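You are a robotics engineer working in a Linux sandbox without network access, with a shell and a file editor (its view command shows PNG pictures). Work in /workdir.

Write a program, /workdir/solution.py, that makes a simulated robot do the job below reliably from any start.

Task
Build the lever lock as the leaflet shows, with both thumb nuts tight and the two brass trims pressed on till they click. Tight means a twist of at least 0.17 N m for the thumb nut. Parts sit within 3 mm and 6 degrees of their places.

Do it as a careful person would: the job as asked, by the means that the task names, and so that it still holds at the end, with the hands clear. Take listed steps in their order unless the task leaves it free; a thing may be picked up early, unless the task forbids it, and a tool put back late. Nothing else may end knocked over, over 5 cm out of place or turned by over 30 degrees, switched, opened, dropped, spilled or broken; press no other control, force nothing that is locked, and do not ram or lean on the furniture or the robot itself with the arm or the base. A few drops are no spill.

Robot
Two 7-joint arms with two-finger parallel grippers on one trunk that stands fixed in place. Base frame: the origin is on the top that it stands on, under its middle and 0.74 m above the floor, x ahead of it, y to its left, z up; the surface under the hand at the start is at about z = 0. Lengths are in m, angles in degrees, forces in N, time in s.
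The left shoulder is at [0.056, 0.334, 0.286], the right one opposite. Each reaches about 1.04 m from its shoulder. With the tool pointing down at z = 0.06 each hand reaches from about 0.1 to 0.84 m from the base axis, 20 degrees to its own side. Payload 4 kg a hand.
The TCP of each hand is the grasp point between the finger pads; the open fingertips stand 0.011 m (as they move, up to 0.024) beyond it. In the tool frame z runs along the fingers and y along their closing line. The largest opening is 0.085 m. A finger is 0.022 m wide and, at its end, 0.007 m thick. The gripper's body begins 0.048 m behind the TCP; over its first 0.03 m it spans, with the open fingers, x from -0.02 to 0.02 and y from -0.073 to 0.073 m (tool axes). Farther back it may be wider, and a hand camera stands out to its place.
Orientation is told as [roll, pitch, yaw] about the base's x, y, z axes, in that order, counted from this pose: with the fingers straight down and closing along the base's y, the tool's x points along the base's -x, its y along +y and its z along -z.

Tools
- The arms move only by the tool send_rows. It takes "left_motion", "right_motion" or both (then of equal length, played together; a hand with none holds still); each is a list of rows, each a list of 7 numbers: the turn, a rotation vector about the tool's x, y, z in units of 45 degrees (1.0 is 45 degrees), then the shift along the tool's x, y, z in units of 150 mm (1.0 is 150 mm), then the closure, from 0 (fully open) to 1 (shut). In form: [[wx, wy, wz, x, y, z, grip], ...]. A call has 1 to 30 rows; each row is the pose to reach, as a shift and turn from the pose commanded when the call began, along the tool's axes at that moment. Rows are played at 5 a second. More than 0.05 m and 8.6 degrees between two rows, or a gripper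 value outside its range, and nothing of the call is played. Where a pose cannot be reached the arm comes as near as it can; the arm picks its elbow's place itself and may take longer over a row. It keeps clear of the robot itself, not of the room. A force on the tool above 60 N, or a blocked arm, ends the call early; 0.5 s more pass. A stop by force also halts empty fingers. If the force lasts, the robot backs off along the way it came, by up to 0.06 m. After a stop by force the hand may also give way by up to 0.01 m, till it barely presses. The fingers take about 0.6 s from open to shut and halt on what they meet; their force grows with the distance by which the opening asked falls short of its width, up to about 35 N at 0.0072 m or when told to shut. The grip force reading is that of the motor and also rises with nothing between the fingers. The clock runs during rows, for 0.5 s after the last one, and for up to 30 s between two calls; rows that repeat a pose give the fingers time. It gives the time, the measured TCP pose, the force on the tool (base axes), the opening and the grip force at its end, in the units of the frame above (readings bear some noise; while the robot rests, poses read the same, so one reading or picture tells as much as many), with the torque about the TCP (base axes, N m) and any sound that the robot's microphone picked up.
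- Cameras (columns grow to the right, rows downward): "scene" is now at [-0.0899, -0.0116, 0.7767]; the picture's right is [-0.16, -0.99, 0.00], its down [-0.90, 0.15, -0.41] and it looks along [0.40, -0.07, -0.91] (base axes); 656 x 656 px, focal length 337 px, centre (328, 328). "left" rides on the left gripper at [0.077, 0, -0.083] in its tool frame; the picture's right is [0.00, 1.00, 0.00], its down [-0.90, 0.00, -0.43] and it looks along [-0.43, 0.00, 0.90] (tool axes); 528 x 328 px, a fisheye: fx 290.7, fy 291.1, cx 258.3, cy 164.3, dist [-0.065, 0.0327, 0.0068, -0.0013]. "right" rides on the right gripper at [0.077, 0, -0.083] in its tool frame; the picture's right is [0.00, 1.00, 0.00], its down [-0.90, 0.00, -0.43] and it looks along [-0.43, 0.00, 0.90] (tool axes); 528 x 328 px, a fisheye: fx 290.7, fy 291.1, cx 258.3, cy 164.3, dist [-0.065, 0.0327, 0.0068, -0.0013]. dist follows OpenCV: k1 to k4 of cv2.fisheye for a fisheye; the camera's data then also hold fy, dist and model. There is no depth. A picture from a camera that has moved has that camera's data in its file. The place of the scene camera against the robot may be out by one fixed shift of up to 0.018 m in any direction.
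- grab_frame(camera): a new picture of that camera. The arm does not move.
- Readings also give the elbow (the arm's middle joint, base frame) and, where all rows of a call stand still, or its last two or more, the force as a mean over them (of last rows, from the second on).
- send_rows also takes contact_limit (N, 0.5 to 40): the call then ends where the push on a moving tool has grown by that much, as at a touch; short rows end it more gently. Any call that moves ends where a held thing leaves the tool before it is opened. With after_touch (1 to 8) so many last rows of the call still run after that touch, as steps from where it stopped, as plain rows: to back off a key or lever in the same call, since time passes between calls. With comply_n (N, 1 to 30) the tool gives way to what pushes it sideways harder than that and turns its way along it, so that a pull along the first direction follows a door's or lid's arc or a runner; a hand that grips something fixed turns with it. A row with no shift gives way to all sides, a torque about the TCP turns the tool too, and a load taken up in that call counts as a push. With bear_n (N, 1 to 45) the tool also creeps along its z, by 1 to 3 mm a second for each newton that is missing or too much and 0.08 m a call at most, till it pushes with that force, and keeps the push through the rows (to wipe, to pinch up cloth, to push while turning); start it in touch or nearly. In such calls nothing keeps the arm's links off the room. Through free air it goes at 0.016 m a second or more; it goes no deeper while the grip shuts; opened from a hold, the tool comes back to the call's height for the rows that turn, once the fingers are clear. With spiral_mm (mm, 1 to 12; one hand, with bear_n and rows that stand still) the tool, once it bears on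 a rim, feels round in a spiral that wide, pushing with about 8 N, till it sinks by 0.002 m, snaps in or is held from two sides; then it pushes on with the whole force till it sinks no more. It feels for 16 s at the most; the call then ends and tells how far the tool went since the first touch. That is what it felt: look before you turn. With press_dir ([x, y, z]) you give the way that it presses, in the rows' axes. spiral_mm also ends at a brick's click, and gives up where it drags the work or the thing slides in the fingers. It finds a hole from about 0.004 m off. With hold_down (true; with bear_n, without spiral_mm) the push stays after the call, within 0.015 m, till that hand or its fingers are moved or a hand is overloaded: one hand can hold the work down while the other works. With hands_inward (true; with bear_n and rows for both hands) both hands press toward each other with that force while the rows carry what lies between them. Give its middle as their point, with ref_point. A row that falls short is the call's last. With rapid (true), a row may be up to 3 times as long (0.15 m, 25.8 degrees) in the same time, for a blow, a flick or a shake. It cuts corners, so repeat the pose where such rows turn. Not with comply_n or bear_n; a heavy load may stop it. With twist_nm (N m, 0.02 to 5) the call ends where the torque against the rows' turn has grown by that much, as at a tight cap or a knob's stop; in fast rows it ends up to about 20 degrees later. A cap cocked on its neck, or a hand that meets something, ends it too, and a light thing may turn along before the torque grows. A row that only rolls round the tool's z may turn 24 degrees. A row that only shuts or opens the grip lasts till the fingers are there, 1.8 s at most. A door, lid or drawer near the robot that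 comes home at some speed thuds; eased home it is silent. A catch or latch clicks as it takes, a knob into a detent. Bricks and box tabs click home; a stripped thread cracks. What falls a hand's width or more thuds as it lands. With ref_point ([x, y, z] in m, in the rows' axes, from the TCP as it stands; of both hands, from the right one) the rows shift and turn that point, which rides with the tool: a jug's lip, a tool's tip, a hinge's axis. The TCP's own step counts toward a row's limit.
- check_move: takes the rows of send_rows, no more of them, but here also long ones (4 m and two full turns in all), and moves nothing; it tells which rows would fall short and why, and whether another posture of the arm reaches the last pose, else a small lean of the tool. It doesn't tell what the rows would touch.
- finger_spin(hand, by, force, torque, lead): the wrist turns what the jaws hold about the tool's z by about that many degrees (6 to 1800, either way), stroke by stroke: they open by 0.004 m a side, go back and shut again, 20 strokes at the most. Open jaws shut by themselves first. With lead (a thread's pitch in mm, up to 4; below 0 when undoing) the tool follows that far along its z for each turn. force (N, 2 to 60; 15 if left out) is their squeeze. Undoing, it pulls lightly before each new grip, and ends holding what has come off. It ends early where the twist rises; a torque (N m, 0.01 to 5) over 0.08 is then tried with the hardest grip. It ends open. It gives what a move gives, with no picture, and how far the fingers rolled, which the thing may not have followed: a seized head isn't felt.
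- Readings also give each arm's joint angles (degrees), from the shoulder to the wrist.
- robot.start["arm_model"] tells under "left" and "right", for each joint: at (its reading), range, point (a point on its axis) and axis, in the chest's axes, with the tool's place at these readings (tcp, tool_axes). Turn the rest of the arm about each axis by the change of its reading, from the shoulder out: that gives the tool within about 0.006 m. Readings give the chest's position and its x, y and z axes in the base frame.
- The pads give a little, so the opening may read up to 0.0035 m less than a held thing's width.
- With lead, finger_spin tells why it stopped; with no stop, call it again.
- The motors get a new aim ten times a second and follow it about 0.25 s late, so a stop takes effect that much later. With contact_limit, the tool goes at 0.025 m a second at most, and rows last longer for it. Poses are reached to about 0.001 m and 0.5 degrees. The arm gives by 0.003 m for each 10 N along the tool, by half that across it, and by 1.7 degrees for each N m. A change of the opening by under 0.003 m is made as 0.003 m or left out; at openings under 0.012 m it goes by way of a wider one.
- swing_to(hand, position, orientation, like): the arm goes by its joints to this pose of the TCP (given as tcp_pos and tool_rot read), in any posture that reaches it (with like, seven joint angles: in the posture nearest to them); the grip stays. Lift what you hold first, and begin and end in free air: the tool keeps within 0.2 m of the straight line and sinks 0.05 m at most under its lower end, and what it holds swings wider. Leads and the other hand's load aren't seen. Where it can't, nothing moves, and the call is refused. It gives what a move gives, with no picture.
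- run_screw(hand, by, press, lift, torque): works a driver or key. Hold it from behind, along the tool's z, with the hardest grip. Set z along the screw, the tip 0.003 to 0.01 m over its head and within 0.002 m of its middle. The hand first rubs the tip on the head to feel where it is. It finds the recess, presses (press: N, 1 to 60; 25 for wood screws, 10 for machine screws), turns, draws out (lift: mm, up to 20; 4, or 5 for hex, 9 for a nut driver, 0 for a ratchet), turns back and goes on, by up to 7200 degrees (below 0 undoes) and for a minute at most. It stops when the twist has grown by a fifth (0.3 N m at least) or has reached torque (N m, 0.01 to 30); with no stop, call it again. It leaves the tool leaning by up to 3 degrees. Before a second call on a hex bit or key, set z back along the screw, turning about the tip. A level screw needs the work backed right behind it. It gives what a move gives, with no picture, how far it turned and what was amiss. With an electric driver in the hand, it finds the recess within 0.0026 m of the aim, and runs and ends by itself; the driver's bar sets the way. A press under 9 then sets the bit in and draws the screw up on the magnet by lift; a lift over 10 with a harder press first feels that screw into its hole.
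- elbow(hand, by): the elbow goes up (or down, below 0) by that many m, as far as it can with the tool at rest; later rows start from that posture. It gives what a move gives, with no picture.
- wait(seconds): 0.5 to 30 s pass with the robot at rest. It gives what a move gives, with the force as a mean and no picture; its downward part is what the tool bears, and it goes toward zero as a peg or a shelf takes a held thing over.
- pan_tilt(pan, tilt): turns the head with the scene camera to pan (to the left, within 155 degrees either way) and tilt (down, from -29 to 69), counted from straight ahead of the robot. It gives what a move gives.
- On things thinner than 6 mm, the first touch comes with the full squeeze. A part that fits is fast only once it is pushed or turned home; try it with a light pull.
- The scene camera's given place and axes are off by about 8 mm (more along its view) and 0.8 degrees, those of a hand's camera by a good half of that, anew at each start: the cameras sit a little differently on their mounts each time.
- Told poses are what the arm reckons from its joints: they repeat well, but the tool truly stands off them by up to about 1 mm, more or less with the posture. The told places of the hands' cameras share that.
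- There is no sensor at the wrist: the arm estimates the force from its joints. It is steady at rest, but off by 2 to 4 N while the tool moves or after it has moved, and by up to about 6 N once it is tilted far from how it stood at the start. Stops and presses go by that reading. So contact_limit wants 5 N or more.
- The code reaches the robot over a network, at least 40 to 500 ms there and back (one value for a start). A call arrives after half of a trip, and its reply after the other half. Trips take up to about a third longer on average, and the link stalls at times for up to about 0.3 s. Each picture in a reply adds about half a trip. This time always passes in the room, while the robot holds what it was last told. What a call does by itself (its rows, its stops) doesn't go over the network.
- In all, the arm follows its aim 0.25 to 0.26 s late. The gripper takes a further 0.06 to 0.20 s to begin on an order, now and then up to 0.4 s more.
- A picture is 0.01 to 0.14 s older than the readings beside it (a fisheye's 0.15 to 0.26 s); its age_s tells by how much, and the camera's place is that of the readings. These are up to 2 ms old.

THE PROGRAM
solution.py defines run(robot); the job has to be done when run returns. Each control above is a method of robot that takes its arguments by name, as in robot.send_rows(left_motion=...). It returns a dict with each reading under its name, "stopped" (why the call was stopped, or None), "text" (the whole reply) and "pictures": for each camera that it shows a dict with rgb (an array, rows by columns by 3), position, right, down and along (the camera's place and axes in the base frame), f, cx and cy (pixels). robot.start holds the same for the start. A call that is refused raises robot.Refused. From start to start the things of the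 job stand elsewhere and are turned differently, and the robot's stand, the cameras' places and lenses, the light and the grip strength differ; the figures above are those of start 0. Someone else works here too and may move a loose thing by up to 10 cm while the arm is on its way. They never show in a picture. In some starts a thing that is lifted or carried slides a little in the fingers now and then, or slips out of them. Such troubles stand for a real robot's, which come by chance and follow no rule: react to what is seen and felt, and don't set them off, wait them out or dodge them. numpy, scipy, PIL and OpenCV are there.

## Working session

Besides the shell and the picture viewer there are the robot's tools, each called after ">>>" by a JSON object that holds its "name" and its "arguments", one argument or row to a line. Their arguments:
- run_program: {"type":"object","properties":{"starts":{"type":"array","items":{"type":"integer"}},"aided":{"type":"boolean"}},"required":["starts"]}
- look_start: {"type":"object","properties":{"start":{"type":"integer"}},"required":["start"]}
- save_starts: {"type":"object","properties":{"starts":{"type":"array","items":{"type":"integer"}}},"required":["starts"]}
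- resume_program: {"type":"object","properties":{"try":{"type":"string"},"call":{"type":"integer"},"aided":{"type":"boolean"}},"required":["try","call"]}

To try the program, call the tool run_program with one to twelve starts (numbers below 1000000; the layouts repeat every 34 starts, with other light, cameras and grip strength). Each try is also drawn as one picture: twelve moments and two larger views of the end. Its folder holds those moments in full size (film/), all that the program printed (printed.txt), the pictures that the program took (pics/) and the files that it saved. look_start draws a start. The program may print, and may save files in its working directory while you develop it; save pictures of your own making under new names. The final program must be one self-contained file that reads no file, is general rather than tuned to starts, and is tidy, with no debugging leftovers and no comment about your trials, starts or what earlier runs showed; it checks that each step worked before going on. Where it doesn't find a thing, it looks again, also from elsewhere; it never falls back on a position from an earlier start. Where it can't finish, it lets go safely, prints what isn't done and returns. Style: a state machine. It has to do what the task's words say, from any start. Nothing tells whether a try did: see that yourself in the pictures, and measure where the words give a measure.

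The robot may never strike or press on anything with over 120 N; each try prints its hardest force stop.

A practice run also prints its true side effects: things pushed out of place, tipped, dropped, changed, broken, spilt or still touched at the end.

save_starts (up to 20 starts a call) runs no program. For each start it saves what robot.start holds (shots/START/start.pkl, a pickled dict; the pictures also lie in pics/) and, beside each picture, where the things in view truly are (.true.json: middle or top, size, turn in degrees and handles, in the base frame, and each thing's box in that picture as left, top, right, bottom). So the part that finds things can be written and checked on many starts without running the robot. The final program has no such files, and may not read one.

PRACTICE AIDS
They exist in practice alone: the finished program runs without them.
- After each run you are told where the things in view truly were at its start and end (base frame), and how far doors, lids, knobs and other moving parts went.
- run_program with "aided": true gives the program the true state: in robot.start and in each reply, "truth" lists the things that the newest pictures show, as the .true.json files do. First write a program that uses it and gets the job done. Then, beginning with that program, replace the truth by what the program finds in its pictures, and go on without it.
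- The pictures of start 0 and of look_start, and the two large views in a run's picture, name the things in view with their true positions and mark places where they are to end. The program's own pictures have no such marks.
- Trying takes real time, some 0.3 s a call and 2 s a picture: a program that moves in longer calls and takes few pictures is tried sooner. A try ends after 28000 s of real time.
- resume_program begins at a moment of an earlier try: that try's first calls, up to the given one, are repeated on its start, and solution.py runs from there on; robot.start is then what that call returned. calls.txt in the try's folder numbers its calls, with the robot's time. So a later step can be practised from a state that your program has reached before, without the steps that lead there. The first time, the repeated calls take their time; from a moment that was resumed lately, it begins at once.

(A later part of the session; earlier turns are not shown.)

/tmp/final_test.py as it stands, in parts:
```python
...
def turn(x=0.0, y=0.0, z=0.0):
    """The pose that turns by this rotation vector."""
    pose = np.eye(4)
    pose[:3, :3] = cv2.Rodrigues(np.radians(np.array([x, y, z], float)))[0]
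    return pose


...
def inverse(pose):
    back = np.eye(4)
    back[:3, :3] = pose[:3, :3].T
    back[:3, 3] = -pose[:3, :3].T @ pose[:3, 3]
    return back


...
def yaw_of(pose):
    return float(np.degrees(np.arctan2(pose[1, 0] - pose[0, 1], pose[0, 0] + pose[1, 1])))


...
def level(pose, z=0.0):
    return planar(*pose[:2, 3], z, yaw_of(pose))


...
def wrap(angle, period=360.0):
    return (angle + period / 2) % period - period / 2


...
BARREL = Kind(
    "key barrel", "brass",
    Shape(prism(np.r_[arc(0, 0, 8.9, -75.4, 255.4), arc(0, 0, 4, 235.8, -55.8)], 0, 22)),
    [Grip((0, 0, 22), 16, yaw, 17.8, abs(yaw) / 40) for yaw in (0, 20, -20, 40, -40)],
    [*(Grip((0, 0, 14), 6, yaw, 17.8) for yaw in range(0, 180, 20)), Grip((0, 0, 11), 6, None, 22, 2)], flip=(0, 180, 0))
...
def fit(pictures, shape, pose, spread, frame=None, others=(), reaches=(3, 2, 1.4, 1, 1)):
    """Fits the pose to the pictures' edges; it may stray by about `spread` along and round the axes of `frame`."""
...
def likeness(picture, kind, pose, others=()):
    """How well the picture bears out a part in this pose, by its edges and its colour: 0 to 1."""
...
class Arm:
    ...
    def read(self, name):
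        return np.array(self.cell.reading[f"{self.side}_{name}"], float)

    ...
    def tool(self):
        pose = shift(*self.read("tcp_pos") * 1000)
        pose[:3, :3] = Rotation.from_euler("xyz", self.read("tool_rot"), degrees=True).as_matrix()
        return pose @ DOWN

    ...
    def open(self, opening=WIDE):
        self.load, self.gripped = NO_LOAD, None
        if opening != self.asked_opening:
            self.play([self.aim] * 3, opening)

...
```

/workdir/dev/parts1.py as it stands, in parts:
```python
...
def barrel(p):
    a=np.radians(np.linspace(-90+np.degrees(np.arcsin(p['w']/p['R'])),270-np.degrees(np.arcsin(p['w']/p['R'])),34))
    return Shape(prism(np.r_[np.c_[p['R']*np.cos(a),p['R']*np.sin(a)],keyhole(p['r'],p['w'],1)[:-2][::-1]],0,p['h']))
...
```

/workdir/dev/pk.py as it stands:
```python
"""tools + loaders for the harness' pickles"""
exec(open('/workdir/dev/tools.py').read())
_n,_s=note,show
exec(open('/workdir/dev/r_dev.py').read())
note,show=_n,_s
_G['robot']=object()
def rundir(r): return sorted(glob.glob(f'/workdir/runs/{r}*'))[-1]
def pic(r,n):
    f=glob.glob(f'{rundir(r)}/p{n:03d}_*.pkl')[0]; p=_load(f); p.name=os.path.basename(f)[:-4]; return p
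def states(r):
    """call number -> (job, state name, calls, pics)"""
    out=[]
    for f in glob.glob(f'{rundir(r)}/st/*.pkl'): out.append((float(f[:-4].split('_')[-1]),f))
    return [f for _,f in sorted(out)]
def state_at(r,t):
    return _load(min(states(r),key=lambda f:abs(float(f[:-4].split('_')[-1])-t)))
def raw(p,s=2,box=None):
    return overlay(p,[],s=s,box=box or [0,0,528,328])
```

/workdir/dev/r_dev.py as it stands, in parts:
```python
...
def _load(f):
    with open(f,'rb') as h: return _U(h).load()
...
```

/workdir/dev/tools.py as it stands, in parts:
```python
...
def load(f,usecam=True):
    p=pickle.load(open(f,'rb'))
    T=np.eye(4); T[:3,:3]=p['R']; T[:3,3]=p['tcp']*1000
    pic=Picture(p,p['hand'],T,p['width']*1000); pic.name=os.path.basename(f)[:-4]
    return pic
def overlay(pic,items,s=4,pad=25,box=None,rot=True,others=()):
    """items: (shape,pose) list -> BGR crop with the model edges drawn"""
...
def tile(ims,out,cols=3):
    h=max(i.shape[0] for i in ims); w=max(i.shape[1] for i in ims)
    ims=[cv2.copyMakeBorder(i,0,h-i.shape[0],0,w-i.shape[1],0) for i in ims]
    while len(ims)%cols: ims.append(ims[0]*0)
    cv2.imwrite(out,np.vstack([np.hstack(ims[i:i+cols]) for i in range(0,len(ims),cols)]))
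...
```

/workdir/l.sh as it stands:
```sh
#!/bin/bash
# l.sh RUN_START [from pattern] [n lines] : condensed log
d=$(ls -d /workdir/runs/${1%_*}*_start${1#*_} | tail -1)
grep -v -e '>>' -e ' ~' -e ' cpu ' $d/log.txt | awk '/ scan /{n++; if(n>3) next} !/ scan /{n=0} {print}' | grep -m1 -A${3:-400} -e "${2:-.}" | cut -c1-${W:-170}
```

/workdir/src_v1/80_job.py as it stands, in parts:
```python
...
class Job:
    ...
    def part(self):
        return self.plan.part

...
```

```bash
cd /workdir && cat > dev/t_fo2.py <<'EOF'
exec(open('/workdir/dev/pk.py').read())
for k in 'key barrel','follower':
    S=pickle.load(open(f'/workdir/dev/samples/{k}.pkl','rb'))
    for s in S:
        if s['state']=='align' and s['held'] is not None:
            y=inverse(s['held'])[:3,1]
            if k=='key barrel' or s['gripped']<22: print(k,s['run'],s['tries'],'yaw %.1f'%wrap(np.degrees(np.arctan2(y[1],y[0])),180),s['gripped'],s['opening'])
S=pickle.load(open('/workdir/dev/samples/key barrel.pkl','rb'))
def boost(im): return (255*(im/255.)**0.8).astype(np.uint8)
ims=[]
for s in S:
    if s['state']!='align' or s['held'] is None: continue
    p=_load(s['file']); p.name='%s t%d %.1f/%.1f'%(s['run'][9:],s['tries'],s['gripped'],s['opening'])
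    ims.append(boost(overlay(p,[(BARREL.shape,p.tool@s['held'])],s=3,pad=(38,45))))
tile(ims,'/workdir/v/m.png',8)
EOF
OMP_NUM_THREADS=1 python dev/t_fo2.py; W=160 ./l.sh 035_467 "plan key barrel" 60 | grep -v 's held'
```

```text
key barrel 034_start419 0 yaw 0.0 17.2 17.2
key barrel 034_start423 0 yaw 0.0 16.8 16.8
key barrel 034_start430 0 yaw 0.0 16.7 16.7
key barrel 034_start431 0 yaw 0.0 16.7 16.7
key barrel 034_start435 0 yaw 0.0 16.8 16.8
key barrel 034_start437 0 yaw 0.0 16.8 16.8
key barrel 034_start438 0 yaw 0.0 16.6 16.6
key barrel 034_start439 0 yaw 0.0 17.3 17.3
key barrel 034_start440 0 yaw 0.0 16.8 16.8
key barrel 034_start441 0 yaw 0.0 16.8 16.8
key barrel 035_start443 0 yaw 0.0 17.2 17.2
key barrel 035_start448 0 yaw 0.0 16.7 16.7
key barrel 035_start449 0 yaw 0.0 16.8 16.8
key barrel 035_start449 1 yaw 0.0 16.8 16.8
key barrel 035_start449 2 yaw 0.0 16.8 16.8
key barrel 035_start450 0 yaw 0.0 17.3 17.3
key barrel 035_start451 0 yaw 0.0 16.7 16.7
key barrel 035_start453 0 yaw 0.0 17.3 17.3
key barrel 035_start454 0 yaw 0.0 16.7 16.7
key barrel 035_start459 0 yaw 0.0 16.6 16.6
key barrel 035_start467 0 yaw 0.0 17.2 17.2
key barrel 035_start467 1 yaw 0.0 17.2 17.2
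key barrel 035_start467 2 yaw 0.0 17.2 17.2
key barrel 035_start467 3 yaw 0.0 17.2 17.2
key barrel 035_start467 4 yaw 0.0 17.2 17.2
key barrel 035_start467 5 yaw 0.0 17.2 17.2
key barrel 035_start467 6 yaw 0.0 17.2 17.2
key barrel 035_start467 7 yaw 0.0 17.2 17.2
key barrel 035_start467 8 yaw 0.0 17.2 17.2
key barrel 035_start467 9 yaw 0.0 17.2 17.2
key barrel 035_start467 0 yaw 0.0 17.2 17.2
key barrel 035_start487 0 yaw 0.0 16.8 16.8
follower 035_start443 0 yaw 44.0 20.8 20.8
follower 035_start448 0 yaw 4.0 20.7 20.7
follower 035_start459 0 yaw 4.0 20.7 20.7
follower 035_start459 1 yaw 4.0 20.7 20.7
341 631s plan key barrel left 2.21 True 0.00 0.00 0.32 1.89 17.80 0.00
346 640s close look 0.67 [-0.05 -0.04 0.00] [-0.00 -0.00 82.43] 0
346 640s plan key barrel left 2.33 True 0.00 0.00 0.57 1.76 17.80 0.00
350 650s close look 0.71 [-0.02 -0.57 0.00] [0.00 -0.00 96.61] 1
350 650s plan key barrel left 2.08 True 0.00 0.00 0.32 1.76 17.80 0.00
354 660s close look 0.55 [0.12 -0.45 0.00] [-0.00 -0.00 0.03] 2
357 666s down [-0.39 0.21 0.19] 27.80 27.90
358 668s closed 17.20 17.80 [-0.30 1.80 0.80]
367 680s align 0.45 [0.42 0.16 0.13] held [0.36 -0.02 0.35] [0.06 0.34 -0.00]
370 689s insert [-0.48 0.07 2.26] [-0.10 0.60 0.70]
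372 691s align 0.48 [0.28 0.24 0.59] held [0.33 -0.01 0.37] [-0.00 0.21 0.01]
375 699s insert [-0.08 -0.27 1.78] [0.60 -0.60 1.10]
377 701s align 0.46 [0.35 0.02 0.76] held [0.28 -0.06 0.36] [0.05 0.09 0.02]
380 710s insert [0.01 0.08 1.76] [-0.30 0.10 0.30]
382 712s align 0.45 [0.15 -0.03 0.57] held [0.31 0.03 0.37] [-0.11 0.18 -0.00]
385 720s insert [-0.56 -0.02 1.67] [0.50 1.30 0.10]
387 722s align 0.45 [0.03 0.18 0.33] held [0.46 -0.05 0.32] [0.02 0.56 0.44]
390 731s insert [-0.25 0.08 1.97] [0.10 -0.30 0.30]
392 733s align 0.46 [0.31 0.09 0.58] held [0.27 -0.00 0.36] [-0.08 0.15 0.01]
395 741s insert [0.08 -0.27 2.00] [-0.80 -0.80 0.70]
397 743s align 0.48 [0.20 0.26 0.65] held [0.27 -0.08 0.37] [0.07 0.06 0.20]
400 752s insert [0.05 -0.28 1.83] [-0.50 -0.40 0.10]
402 754s align 0.47 [0.01 0.20 0.43] held [0.33 -0.04 0.34] [0.02 0.19 0.01]
405 760s insert [0.14 0.03 16.39] [-0.60 -0.80 -0.50]
407 761s align 0.46 [0.06 0.06 0.35] held [0.43 -0.03 0.32] [0.02 0.51 0.02]
410 770s insert [-0.25 -0.28 2.09] [0.90 -0.10 -0.60]
412 772s align 0.46 [0.22 0.23 0.70] held [0.23 -0.02 0.37] [-0.02 0.07 -0.01]
415 778s insert [-0.05 -0.23 16.34] [-0.20 1.00 0.10]
416 779s TROUBLE insert it does not go into its place
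426 794s insert [0.14 -0.19 -0.57] [-2.10 1.30 3.00]
437 810s identify [0.66 0.81]
437 810s examined 0.81 [131.28 -129.78 11.46] [-0.34 -0.86 0.46] 0.59 [135.34 178.90]
437 810s plan key barrel left 2.82 True 0.59 0.00 0.93 1.89 17.80 0.00
441 817s close look 0.71 [-0.00 -0.03 0.00] [-0.00 0.00 0.20] 2
444 824s down [0.25 -0.08 -0.47] 27.80 27.50
445 826s closed 17.20 17.80 [-1.70 -1.00 0.40]
458 848s align 0.62 [0.11 0.64 -0.02] held [0.04 0.03 -0.36] [0.24 -0.22 -0.20]
460 855s insert [-0.12 0.02 0.60] [-2.20 2.10 3.70]
466 863s sits 1.78 [-0.46 0.39 0.15] [0.23 -0.02 -0.47]
466 863s plan clear plate left 3.17 True 10.00 10.00 1.63 0.94 13.80 0.00
470 874s close look 0.96 [-0.66 -0.46 -0.00] [-0.00 0.00 0.00] 0
473 880s down [0.23 0.22 -0.15] 23.80 23.10
474 882s closed 14.10 13.80 [-1.10 0.80 0.00]
485 894s align 0.34 [-0.36 -0.30 -0.17] held [-0.34 0.05 0.21] [-0.02 -0.27 -0.09]
488 902s insert [-0.25 0.64 0.62] [-0.60 1.00 1.80]
494 909s sits 1.57 [-0.37 -0.14 -0.21] [-0.25 0.23 -0.03]
494 909s plan thumb nut right 0.02 True 0.00 0.00 0.01 0.01 23.40 0.00
500 924s close look 0.92 [-0.33 -2.31 0.00] [-0.00 0.00 -8.36] 0
503 931s down [0.12 0.10 -0.49] 33.40 33.70
```

View /workdir/v/m.png

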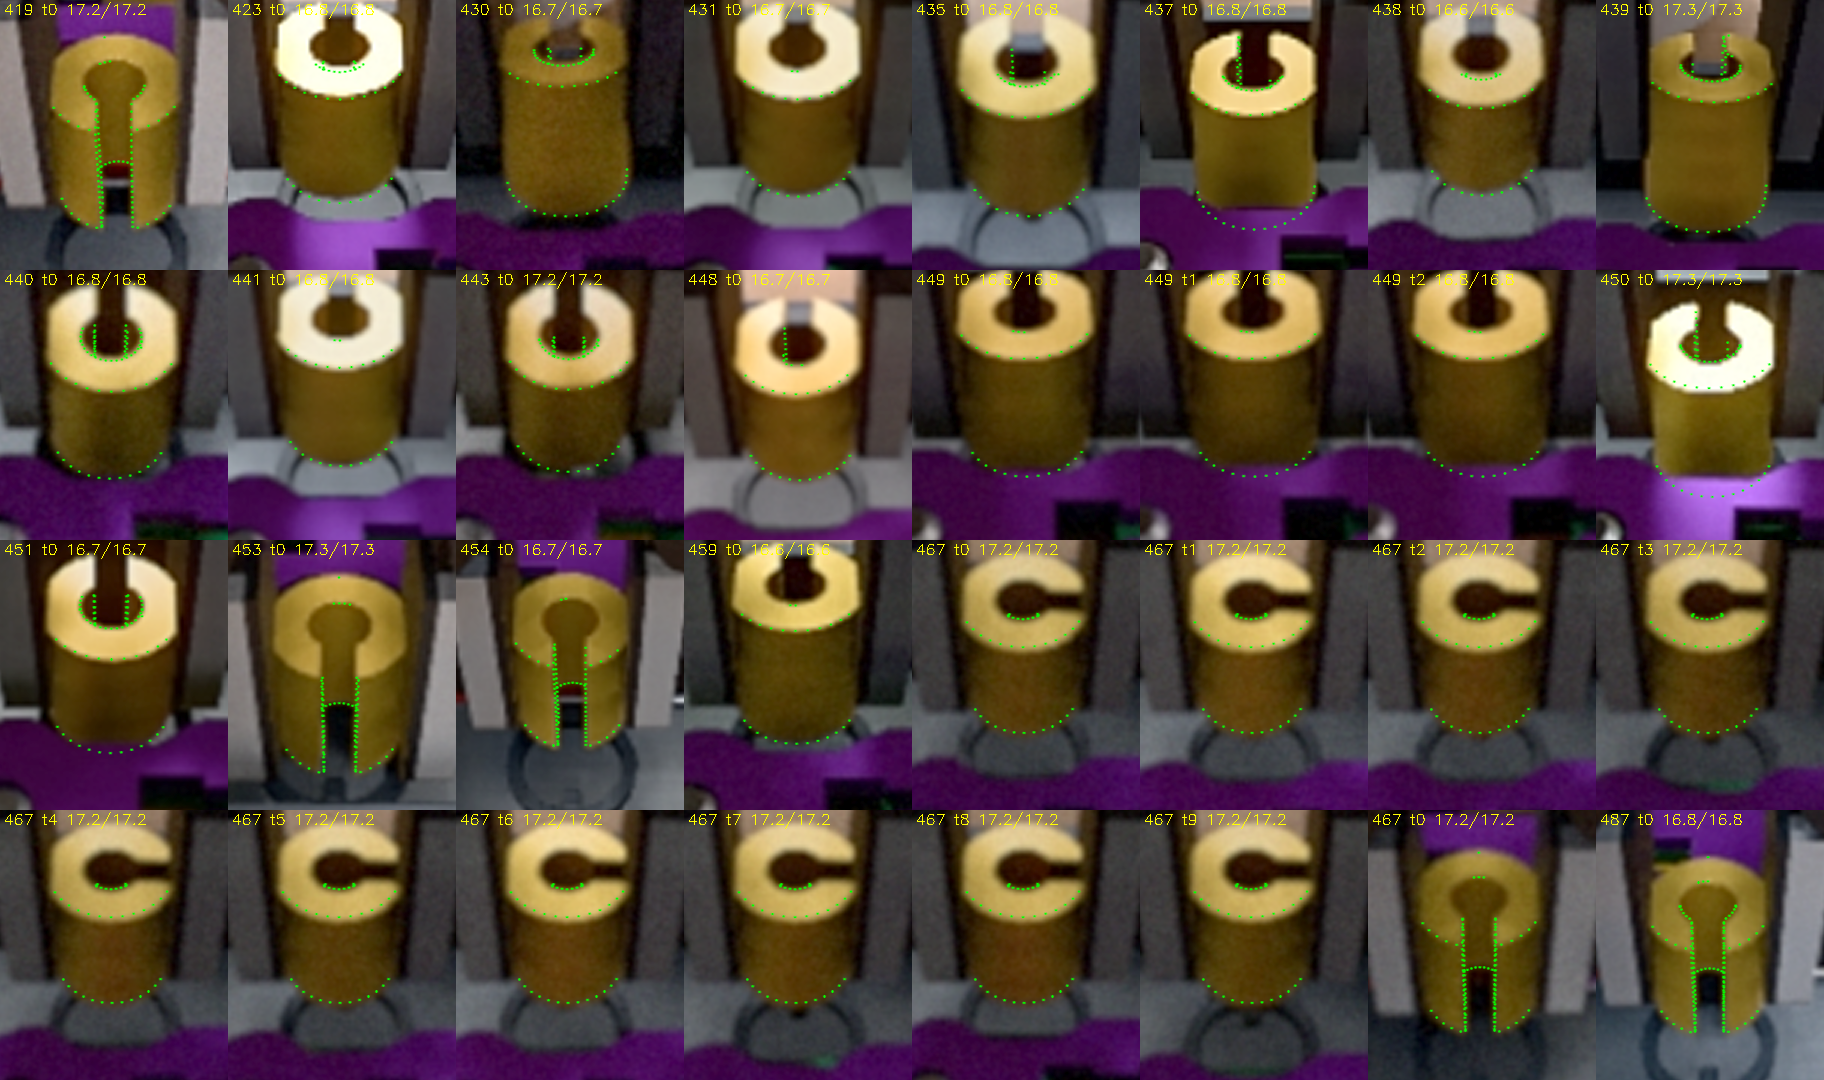

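```bash
cd /workdir && ls runs/035_start467/p0[34]* | tr '\n' ' '; cat > dev/t_fo3.py <<'EOF'
exec(open('/workdir/dev/pk.py').read())
r='035_start467'
ims=[]
for t in 631,640,650,660:
    job,name,c,n=state_at(r,t); print(name,n,yaw_of(job.part.pose),job.part.worth)
    if t>631:
        p=pic(r,n); ims.append(overlay(p,[(BARREL.shape,job.part.pose)],s=6,pad=(35,35)))
        pose=level(job.part.pose,0)
        print([ '%d:%.2f'%(yaw,likeness(p,BARREL,fit([p],BARREL.shape,pose@turn(z=yaw),[2,2,0,0,0,3]))) for yaw in range(0,360,15)])
tile(ims,'/workdir/v/m.png',3)
EOF
OMP_NUM_THREADS=1 python dev/t_fo3.py
```

```text
runs/035_start467/p030_approach.pkl runs/035_start467/p031_align.pkl runs/035_start467/p032_inspect.pkl runs/035_start467/p033_approach.pkl runs/035_start467/p034_align.pkl runs/035_start467/p035_inspect.pkl runs/035_start467/p036_approach.pkl runs/035_start467/p037_align.pkl runs/035_start467/p038_inspect.pkl runs/035_start467/p039_approach.pkl runs/035_start467/p040_align.pkl runs/035_start467/p041_inspect.pkl runs/035_start467/p042_approach.pkl runs/035_start467/p043_approach.pkl runs/035_start467/p044_approach.pkl runs/035_start467/p045_align.pkl runs/035_start467/p046_align.pkl runs/035_start467/p047_align.pkl runs/035_start467/p048_align.pkl runs/035_start467/p049_align.pkl inspect 40 89.76178001600545 0.6735168695449829
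approach 42 86.33733270153604 0.6704834699630737
['0:0.67', '15:0.64', '30:0.62', '45:0.61', '60:0.59', '75:0.57', '90:0.58', '105:0.57', '120:0.58', '135:0.62', '150:0.60', '165:0.61', '180:0.61', '195:0.63', '210:0.60', '225:0.59', '240:0.54', '255:0.53', '270:0.53', '285:0.54', '300:0.55', '315:0.55', '330:0.60', '345:0.61']
approach 43 -177.054131048528 0.7062265872955322
['0:0.70', '15:0.66', '30:0.65', '45:0.61', '60:0.59', '75:0.60', '90:0.60', '105:0.60', '120:0.61', '135:0.65', '150:0.67', '165:0.70', '180:0.68', '195:0.67', '210:0.67', '225:0.66', '240:0.65', '255:0.65', '270:0.67', '285:0.64', '300:0.64', '315:0.67', '330:0.67', '345:0.68']
grasp 44 -177.02526773548323 0.7062265872955322
['0:0.55', '15:0.59', '30:0.61', '45:0.64', '60:0.62', '75:0.63', '90:0.65', '105:0.63', '120:0.59', '135:0.58', '150:0.57', '165:0.55', '180:0.54', '195:0.57', '210:0.57', '225:0.62', '240:0.60', '255:0.66', '270:0.69', '285:0.66', '300:0.63', '315:0.63', '330:0.61', '345:0.60']
```

View /workdir/v/m.png

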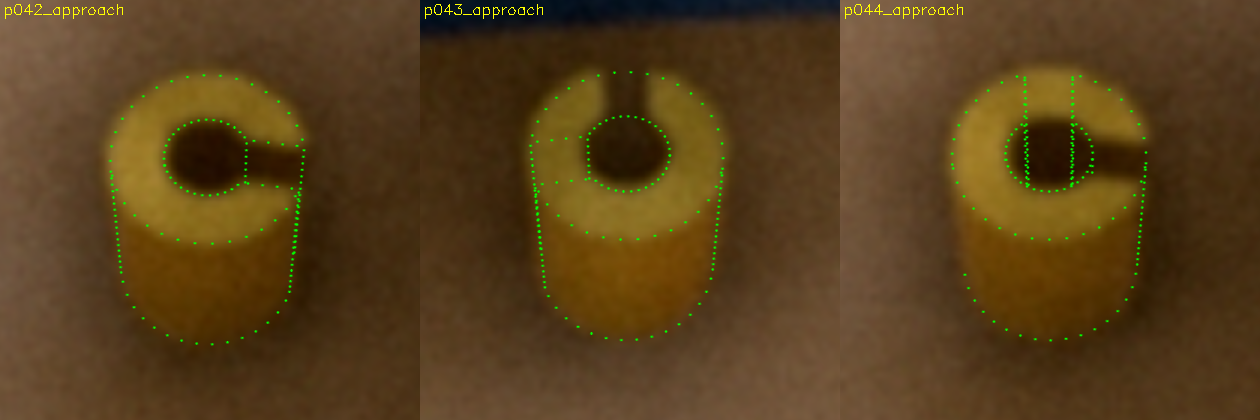

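```bash
cd /workdir && grep -n -e 'thumb nut' -e stroke -e tight -e 'TROUBLE' -e examined -e ' insert' -e closed runs/035_start443/log.txt | awk '/thumb nut/{f=1} f' | cut -c1-150 | grep -v '>>' | head -90
```

```text
5:4 28s scan 621 207 ['key board', 'spring', 'yellow lever', 'sleeve', 'key barrel', 'thumb nut', 'oval trim', 'round trim', 'key', 'knob']
17:21 84s examined 0.77 [478.53 -271.60 6.22] [1.10 -0.94 -0.18] 0.02 [188.44 50.21]
24:29 102s closed 13.30 12.80 [-2.70 0.50 0.80]
30:43 119s insert [-0.33 0.23 -0.29] [-1.30 -0.30 0.10]
42:59 152s closed 8.10 8.00 [-1.50 -0.80 2.00]
48:74 174s insert [0.19 -0.00 -0.96] [-2.30 0.00 2.00]
60:90 200s closed 27.90 28.00 [1.70 1.20 1.10]
66:108 230s insert [-0.04 0.12 0.22] [0.90 1.40 5.70]
78:122 252s closed 22.40 21.80 [1.20 -0.60 1.70]
84:140 276s insert [0.52 0.25 3.58] [0.70 1.00 1.50]
89:145 284s insert [0.12 -0.03 1.75] [1.10 1.00 2.00]
94:150 292s insert [0.07 0.13 2.08] [-0.10 0.80 1.60]
99:155 300s insert [-0.34 0.30 1.68] [-0.10 1.40 1.70]
104:160 307s insert [0.41 0.32 2.00] [1.50 0.50 2.50]
109:165 315s insert [-0.46 -0.07 3.38] [1.40 0.00 1.40]
114:170 322s insert [0.16 -0.19 3.06] [-0.40 0.10 0.80]
119:175 330s insert [-0.64 0.84 1.70] [1.80 1.30 0.90]
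124:180 338s insert [-0.09 -0.19 3.32] [0.20 0.40 1.20]
129:185 345s insert [-0.10 -0.15 5.66] [0.30 1.50 0.70]
130:186 346s TROUBLE insert it does not go into its place
135:197 363s insert [0.27 0.10 2.28] [1.50 1.40 0.30]
140:208 378s examined 0.80 [130.49 -129.83 11.64] [-2.46 1.01 0.64] 0.00 [165.45 88.20]
147:216 394s closed 20.80 21.80 [0.10 0.40 1.50]
153:229 414s insert [0.23 0.28 0.08] [-0.40 2.10 5.10]
165:243 440s closed 27.90 28 [0.80 0.30 1.70]
171:255 459s insert [-0.51 -0.27 -1.92] [1.80 4.40 0.90]
183:269 479s closed 26.00 26 [1.80 0.10 1.40]
189:280 494s insert [-0.49 0.11 -1.65] [1.10 0.80 1.80]
201:295 517s closed 26.00 26 [-0.40 0.20 1.00]
207:306 532s insert [-0.49 -0.27 -2.16] [0.30 0.40 -0.80]
219:320 551s closed 26.00 26 [1.00 0.90 0.40]
225:331 565s insert [-0.28 0.17 -1.75] [0.90 1.20 1.00]
237:345 584s closed 26.00 26 [0.80 0.40 1.50]
243:355 597s insert [-0.38 0.09 -1.96] [0.50 1.50 1.20]
255:369 616s closed 26.00 26 [1.20 1.10 1.10]
261:379 628s insert [-0.45 0.40 -1.86] [0.30 1.70 0.60]
273:392 648s closed 14.40 14.30 [-0.80 -0.10 1.80]
279:413 679s insert [-0.03 0.03 -0.66] [-1.80 -1.10 4.40]
291:427 700s closed 15.60 14.30 [-0.90 0.80 1.80]
297:443 724s insert [0.06 -0.10 -2.39] [-1.80 2.10 1.60]
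309:458 753s closed 17.20 17.80 [1.00 0.90 0.20]
315:482 789s insert [-0.08 -0.10 -0.82] [-0.70 2.20 4.10]
327:495 812s closed 14.00 13.80 [-1.80 2.30 2.10]
333:517 844s insert [-0.10 -0.46 0.17] [-1.40 -0.70 0.60]
340:523 850s plan thumb nut left 0.01 True 0.00 0.00 0.00 0.01 23.40 0.00
345:533 871s closed 23.10 23.40 [0.70 1.70 1.60]
351:548 888s insert [-0.03 -0.04 7.17] [-0.20 1.50 1.90]
353:550 899s ~stroke 6.90 -0.06 -0.24 0.02 [0.80 1.50 1.10] 23.10
354:551 906s ~stroke 6.64 -0.06 -0.04 -0.09 [0.60 2.70 4.70] 22.40
355:552 913s ~stroke 6.37 -0.04 0.06 -0.11 [1.10 1.00 1.10] 23.10
356:553 920s ~stroke 6.10 -0.03 -0.04 -0.04 [0.30 2.10 2.00] 23.10
357:554 928s ~stroke 5.84 0.03 -0.04 0.08 [0.40 0.80 -0.10] 23.10
358:555 935s ~stroke 5.57 -0.07 -0.14 -0.05 [1.30 1.40 1.40] 22.70
359:556 942s ~stroke 5.30 -0.06 0.06 -0.15 [1.20 4.00 1.00] 22.70
360:557 949s ~stroke 5.04 -0.05 -0.04 -0.08 [0.40 2.10 0.60] 23.10
361:558 956s ~stroke 4.77 -0.10 -0.14 -0.13 [1.80 1.70 0.20] 23.10
362:559 964s ~stroke 4.50 -0.04 -0.04 -0.05 [-0.40 0.90 -0.10] 23.10
363:560 971s ~stroke 4.24 -0.03 0.06 -0.09 [0.40 2.80 2.50] 22.70
364:561 978s ~stroke 3.97 -0.06 0.06 -0.15 [1.00 0.30 1.70] 22.70
365:562 985s ~stroke 3.70 -0.07 -0.44 0.11 [0.30 3.70 2.00] 23.10
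366:563 992s ~stroke 3.44 -0.02 -0.14 0.04 [2.50 4.90 0.60] 23.10
367:564 1000s ~stroke 3.17 -0.07 -0.34 0.05 [1.70 5.40 2.40] 23.10
368:565 1007s ~stroke 2.90 -0.05 -0.04 -0.08 [0.50 1.90 1.70] 22.70
369:566 1014s ~stroke 2.64 -0.04 -0.24 0.06 [0.70 1.40 3.90] 22.70
370:567 1022s ~stroke 2.37 0.13 0.06 0.23 [0.00 3.00 1.40] 23.10
371:568 1029s ~stroke 2.10 -0.04 -0.24 0.05 [0.80 1.40 0.60] 23.10
372:569 1036s ~stroke 1.84 0.01 -0.14 0.10 [0.80 2.90 1.10] 23.10
373:570 1043s ~stroke 1.57 -0.04 -0.04 -0.06 [2.30 -0.30 0.80] 22.70
374:571 1050s ~stroke 1.30 0.40 0.66 0.41 [0.40 1.30 1.60] 22.40
375:572 1057s ~stroke 1.04 -0.06 -0.04 -0.09 [1.10 1.70 1.00] 22.70
376:573 1064s ~stroke 0.77 -0.07 0.06 -0.17 [1.20 1.60 1.30] 23.10
377:574 1072s ~stroke 0.50 -0.06 -0.13 -0.05 [1.30 0.90 1.20] 23.10
378:575 1079s ~stroke 0.24 0.05 0.26 -0.06 [1.30 1.70 0.80] 23.10
379:576 1086s ~stroke -0.03 0.12 0.36 0.02 [0.30 2.10 1.70] 23.10
380:577 1093s ~stroke -0.30 0.05 0.16 0.01 [2.00 3.30 0.40] 23.10
381:578 1100s ~stroke -0.56 0.15 0.46 0.02 [1.10 1.80 1.10] 23.10
382:579 1107s ~stroke -0.83 0.16 0.26 0.17 [1.80 3.20 0.90] 23.10
383:580 1114s ~stroke -1.10 0.24 0.46 0.20 [1.70 0.30 1.20] 23.10
384:580 1114s tight -1.10
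390:585 1121s plan thumb nut right 0.48 True 0.00 0.00 0.48 0.01 23.40 0.00
395:595 1139s closed 23.10 23.40 [-0.50 2.60 1.90]
401:611 1157s insert [0.05 -0.42 6.47] [-0.60 2.10 1.60]
403:613 1167s ~stroke 6.20 0.01 -0.09 0.08 [-2.00 2.10 0.10] 23.10
404:614 1174s ~stroke 5.93 0.02 0.02 0.03 [-0.40 1.40 1.50] 23.10
405:615 1181s ~stroke 5.67 -0.07 -0.18 -0.04 [-1.70 1.90 2.00] 22.70
406:616 1188s ~stroke 5.40 0.03 0.12 -0.01 [-0.70 2.40 0.80] 22.70
407:617 1196s ~stroke 5.13 0.05 0.22 -0.03 [-2.10 1.00 4.50] 23.10
408:618 1203s ~stroke 4.87 0.05 0.12 0.04 [-3.00 1.20 3.70] 23.10
409:619 1210s ~stroke 4.60 -0.07 -0.19 -0.03 [-1.40 0.80 0.70] 23.10
410:620 1217s ~stroke 4.33 -0.03 -0.09 0.00 [-0.60 0.00 3.70] 22.70
```

```bash
cd /workdir && for d in runs/035_*; do echo "== $d"; grep -h -e ' press \[\| press {\| press set' -e '~touch' $d/log.txt | cut -c1-130; done; grep -h -B3 -A3 '60\|force' runs/035_start487/log.txt | grep -B4 -A4 '!!' | cut -c1-200 | head -30
```

```text
== runs/035_start443
825 1956s ~touch [0.70 1.30 3.10] [-0.14 0.09 1.71]
828 1964s press {'snap'} [-3.40 -2.10 23.70] [-0.34 0.09 0.41] 0.00
869 2030s ~touch [0.60 2.50 1.30] [-0.33 0.06 2.61]
875 2043s press {'snap'} [-4.70 9.90 29.70] [0.27 -0.64 0.71] 0.00
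== runs/035_start448
613 1288s ~touch [1.90 0.90 1.80] [0.52 -0.22 1.61]
618 1300s press {'snap'} [-0.70 7.30 28.10] [0.12 0.08 0.71] 0.00
658 1357s ~touch [-1.00 1.40 1.90] [-0.03 0.05 1.41]
662 1367s press {'snap'} [-4.80 -2.40 31.00] [-0.53 -0.15 0.31] 0.00
== runs/035_start449
592 1436s ~touch [-0.50 0.50 0.30] [0.53 0.24 1.66]
595 1446s press {'snap'} [-1.60 -2.60 24.10] [0.83 0.04 0.26] 10.00
634 1512s ~touch [0.40 -0.20 -0.10] [0.53 0.06 1.64]
636 1520s press {'snap'} [-2.30 -0.60 15.90] [0.43 -0.34 0.34] 5.00
== runs/035_start450
645 1395s ~touch [0.00 -0.10 6.00] [0.19 0.16 1.61]
652 1410s press {'snap'} [-2.60 -14.00 35.10] [0.69 0.26 0.21] 0.00
694 1474s ~touch [1.20 0.40 1.00] [0.15 0.09 1.61]
698 1484s press {'snap'} [-3.40 2.10 33.00] [0.45 0.19 0.21] 0.00
== runs/035_start451
579 1304s ~touch [0.30 -0.60 1.50] [-0.51 0.19 1.51]
583 1315s press {'snap'} [-4.20 5.30 22.80] [-0.41 -0.01 0.21] 0.00
622 1378s ~touch [-0.90 -1.70 -0.70] [0.31 -0.18 1.11]
630 1395s press {'snap'} [-10.90 -9.20 42.30] [0.41 0.12 -0.49] 0.00
== runs/035_start453
601 1316s ~touch [0.30 -0.30 0.80] [0.08 0.33 1.81]
604 1325s press {'snap'} [-2.20 -2.90 21.40] [0.48 0.03 0.81] 0.00
641 1378s ~touch [0.00 0.20 0.70] [0.60 -0.34 1.71]
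646 1391s press {'snap'} [-4.30 8.30 26.40] [0.20 -0.14 0.41] 0.00
== runs/035_start454
694 1532s ~touch [-1.40 0.80 1.30] [0.24 0.18 2.11]
699 1545s press {'snap'} [-7.90 -6.30 30.50] [-0.36 0.38 0.61] 0.00
735 1597s ~touch [-1.20 -0.40 0.70] [0.27 0.42 2.41]
740 1610s press {'snap'} [-7.40 -6.60 27.90] [0.07 0.02 1.01] 0.00
== runs/035_start459
635 1402s ~touch [-0.20 -1.10 0.30] [0.08 -0.15 1.76]
638 1410s press {'snap'} [-2.00 -2.10 24.00] [0.18 -0.35 0.46] 10.00
672 1462s ~touch [0.10 -0.50 0.90] [0.39 0.31 2.14]
677 1474s press {'snap'} [-6.00 -2.00 40.10] [0.19 -0.29 0.24] 5.00
== runs/035_start467
639 1459s ~touch [-1.40 0.30 3.10] [0.25 -0.07 1.51]
643 1470s press {'snap'} [-3.50 -4.90 30.60] [0.45 -0.37 0.21] 0.00
677 1520s ~touch [0.70 0.50 3.30] [0.51 0.26 1.61]
681 1532s press {'snap'} [-6.60 -3.50 31.10] [0.31 0.16 0.31] 0.00
== runs/035_start487
589 1247s ~touch [-0.10 0.00 0.20] [0.68 0.24 1.61]
593 1257s press {'snap'} [-3.00 -5.00 28.20] [0.68 0.04 0.31] 0.00
632 1313s ~touch [-1.20 1.30 0.80] [0.06 -0.10 1.41]
638 1327s press {'snap'} [-4.50 7.50 30.90] [0.56 -1.30 0.01] 0.00
589 1247s ~touch [-0.10 0.00 0.20] [0.68 0.24 1.61]
590 1252s ~push 3.00 [0.60 -0.10 6.50] [0.58 0.34 1.51] 13.20
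591 1254s ~push 6.00 [-0.20 -1.40 14.30] [0.68 0.44 1.41] 13.20
592 1256s ~push 9.00 [-1.00 -2.70 22.10] [0.68 0.44 1.31] 13.20
593 1257s !! send_rows None ['heard: snap']
593 1257s press {'snap'} [-3.00 -5.00 28.20] [0.68 0.04 0.31] 0.00
595 1260s >> note_done 16
595 1260s >> choose 17
595 1260s plan round trim left 0.04 True 0.00 0.00 0.02 0.03 33 0.00
--
699 1425s ~centre 0.00 0.22 35.60
700 1426s ~centre 1.44 0.09 35.60
701 1427s ~centre 2.89 0.01 35.60
702 1428s ~centre 4.33 0.02 35.60
703 1430s !! send_rows stopped in row 2 (left hand): the force on the tool passed its limit at 60 N (the readings are from after the stop); the commanded pose is now the measured one ['stops so far: 1
703 1430s ~centre 5.78 0.09 35.60
704 1430s !! send_rows None ['stops so far: 1, the hardest at 60 N']
704 1430s ~centre 7.22 0.05 35.60
705 1432s !! send_rows None ['stops so far: 1, the hardest at 60 N']
705 1432s ~centre 8.67 0.03 35.60
706 1432s !! send_rows None ['stops so far: 1, the hardest at 60 N']
706 1432s ~centre 10.11 -0.02 35.60
707 1434s !! send_rows None ['stops so far: 1, the hardest at 60 N']
707 1434s ~centre 11.56 0.01 35.60
708 1434s !! send_rows None ['stops so far: 1, the hardest at 60 N']
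708 1434s ~centre 13.00 -0.06 35.60
709 1436s !! send_rows None ['stops so far: 1, the hardest at 60 N']
709 1436s ~centre 14.44 -0.14 35.60
710 1437s !! send_rows None ['stops so far: 1, the hardest at 60 N']
710 1437s ~centre 15.89 -0.10 35.60
```

```bash
cd /workdir && grep -e 'thumb nut' -e stroke -e tight -e 'TROUBLE' -e examined -e ' insert' -e closed runs/035_start443/log.txt | grep -v '>>' | awk '/^611 /{f=1} f' | cut -c1-100 | awk 'NR>12' | head -75
```

```text
624 1246s ~stroke 3.27 0.03 0.12 -0.01 [-0.80 1.90 1.70] 23.10
625 1253s ~stroke 3.00 -0.01 0.02 -0.03 [-2.10 1.50 2.00] 22.70
626 1260s ~stroke 2.73 -0.04 -0.19 0.02 [-0.40 1.60 2.40] 22.70
627 1268s ~stroke 2.47 -0.06 0.02 -0.12 [-1.80 1.40 1.50] 23.10
628 1275s ~stroke 2.20 -0.14 0.02 -0.30 [-0.80 0.80 1.70] 23.10
629 1282s ~stroke 1.93 -0.13 -0.28 -0.09 [-1.00 1.70 2.60] 23.10
630 1289s ~stroke 1.67 -0.04 0.02 -0.10 [-2.50 1.30 1.10] 22.70
631 1296s ~stroke 1.40 0.07 -0.08 0.19 [-1.90 0.40 2.60] 22.70
632 1304s ~stroke 1.13 -0.02 -0.18 0.07 [-1.30 0.70 2.00] 23.10
633 1310s ~stroke 0.87 -0.03 -0.08 -0.01 [-3.20 3.20 3.00] 23.10
634 1318s ~stroke 0.60 -0.02 -0.18 0.06 [-2.90 2.50 0.70] 23.10
635 1325s ~stroke 0.33 0.27 0.42 0.30 [-1.00 0.50 1.30] 23.10
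636 1332s ~stroke 0.07 0.12 0.02 0.22 [-2.00 -0.60 3.20] 22.70
637 1339s ~stroke -0.20 -0.01 0.02 -0.03 [-2.00 -1.30 2.70] 22.70
638 1346s ~stroke -0.47 -0.01 -0.18 0.08 [-0.40 1.30 4.50] 22.70
639 1353s ~stroke -0.73 0.07 -0.08 0.18 [-3.50 1.00 4.40] 22.70
640 1361s ~stroke -1.00 0.09 -0.08 0.23 [-2.40 0.60 4.70] 22.70
641 1368s ~stroke -1.27 -0.09 -0.18 -0.07 [-2.40 0.40 4.20] 22.70
642 1375s ~stroke -1.53 -0.10 -0.48 0.09 [-0.60 1.20 5.20] 22.70
643 1382s ~stroke -1.80 -0.14 -0.38 -0.05 [0.30 0.60 4.90] 22.70
644 1390s ~stroke -2.07 -0.18 -0.38 -0.14 [-0.30 -0.40 2.50] 22.70
645 1397s ~stroke -2.33 -0.02 -0.38 0.19 [-2.70 0.90 3.00] 22.70
646 1404s ~stroke -2.60 -0.02 -0.28 0.12 [-0.50 0.70 4.00] 22.70
647 1411s ~stroke -2.87 -0.05 -0.18 0.01 [-1.40 -1.10 4.30] 22.70
648 1418s ~stroke -3.13 -0.03 -0.18 0.05 [-2.30 -0.10 4.60] 23.10
649 1420s TROUBLE screw it did not run down tight
657 1430s examined 0.76 [305.42 -170.24 57.99] [0.15 -0.22 0.00] 0.00 [0.85 0.50]
657 1430s plan thumb nut right 0.01 True 0.00 0.00 0.01 0.01 23.40 0.00
665 1443s closed 22.70 23.40 [-1.30 0.50 0.20]
669 1456s ~stroke 0.52 0.06 0.15 0.04 [-2.20 1.40 -0.90] 23.10
670 1463s ~stroke 0.25 0.07 -0.05 0.18 [-1.50 -0.90 1.40] 23.10
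671 1470s ~stroke -0.01 -0.04 -0.15 0.01 [-0.20 1.20 3.10] 23.10
672 1478s ~stroke -0.28 0.01 -0.15 0.10 [-1.00 0.50 0.80] 23.10
673 1485s ~stroke -0.55 -0.07 -0.15 -0.06 [-2.30 1.40 1.50] 23.10
674 1492s ~stroke -0.81 0.08 0.25 0.02 [-2.10 -0.60 1.50] 23.10
675 1499s ~stroke -1.08 0.09 0.15 0.09 [-2.40 1.10 1.50] 23.10
676 1506s ~stroke -1.35 0.11 0.15 0.13 [-2.80 -0.90 2.40] 23.10
677 1514s ~stroke -1.61 0.02 0.15 -0.05 [0.20 0.50 0.30] 23.10
678 1521s ~stroke -1.88 0.00 0.15 -0.08 [-2.20 1.70 1.60] 23.10
679 1528s ~stroke -2.15 0.02 -0.05 0.08 [0.40 -1.00 2.10] 23.10
680 1535s ~stroke -2.41 0.14 0.25 0.13 [0.00 1.00 2.80] 23.10
681 1543s ~stroke -2.68 -0.05 -0.15 -0.01 [-1.70 0.60 4.60] 23.10
682 1550s ~stroke -2.95 0.15 0.05 0.28 [-3.90 -0.50 1.50] 23.10
683 1557s ~stroke -3.21 0.18 0.35 0.16 [-2.00 -0.30 2.00] 23.10
684 1558s TROUBLE screw it did not run down tight
693 1573s examined 0.86 [305.29 -169.65 57.20] [-0.33 0.33 0.00] 0.00 [0.63 0.30]
693 1573s plan thumb nut left 0.02 True 0.00 0.00 0.01 0.01 23.40 0.00
701 1589s closed 22.70 23.40 [1.60 0.10 2.10]
705 1602s ~stroke -0.17 0.07 0.08 0.09 [1.20 -0.60 1.30] 23.10
706 1609s ~stroke -0.43 0.02 0.08 -0.01 [2.30 -1.10 1.80] 23.10
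707 1616s ~stroke -0.70 0.04 -0.02 0.10 [0.80 -1.80 1.50] 23.10
708 1624s ~stroke -0.97 0.05 0.08 0.06 [0.50 -0.70 0.30] 23.10
709 1631s ~stroke -1.23 0.17 0.08 0.29 [1.00 -0.50 1.10] 23.10
710 1638s ~stroke -1.50 0.08 0.08 0.11 [-0.20 -1.10 1.60] 23.10
711 1645s ~stroke -1.77 0.10 0.28 0.04 [0.90 -0.80 0.30] 23.10
712 1652s ~stroke -2.03 0.14 0.28 0.12 [1.80 -1.40 1.30] 23.10
713 1659s ~stroke -2.30 0.14 0.18 0.17 [0.00 -1.50 0.70] 23.10
714 1667s ~stroke -2.57 0.19 0.28 0.21 [-0.10 -0.90 0.40] 23.10
715 1674s ~stroke -2.83 0.05 -0.02 0.12 [0.20 -1.80 0.80] 23.10
716 1682s ~stroke -3.10 0.08 0.18 0.06 [-0.70 -1.70 0.80] 23.10
717 1683s TROUBLE screw it did not run down tight
728 1701s examined 0.75 [305.27 -169.42 57.20] [0.11 -0.02 0.00] 0.00 [0.84 0.22]
728 1701s plan thumb nut left 0.06 True 0.00 0.00 0.03 0.03 23.40 0.00
736 1715s closed 23.10 23.40 [0.20 -0.20 2.10]
740 1728s ~stroke -0.07 0.24 0.34 0.28 [0.80 2.40 4.00] 22.70
741 1736s ~stroke -0.33 0.11 0.34 0.02 [-0.80 -1.80 3.80] 22.70
742 1743s ~stroke -0.60 0.04 0.34 -0.11 [-0.80 -0.10 3.80] 22.70
743 1750s ~stroke -0.87 0.19 0.24 0.23 [0.50 0.30 2.40] 22.70
744 1757s ~stroke -1.13 0.15 0.34 0.11 [0.20 -1.20 1.40] 22.70
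745 1765s ~stroke -1.40 0.16 0.04 0.30 [-1.40 0.20 4.00] 22.70
746 1772s ~stroke -1.67 0.11 0.14 0.13 [-0.40 -1.10 2.80] 22.70
747 1780s ~stroke -1.93 0.10 0.24 0.05 [-0.60 0.00 3.50] 22.70
748 1787s ~stroke -2.20 0.09 0.24 0.04 [1.10 -0.10 4.20] 22.70
749 1794s ~stroke -2.47 0.10 0.24 0.05 [-0.20 0.20 2.90] 22.40
750 1801s ~stroke -2.73 -0.02 0.14 -0.13 [0.50 -0.30 4.00] 22.40
```

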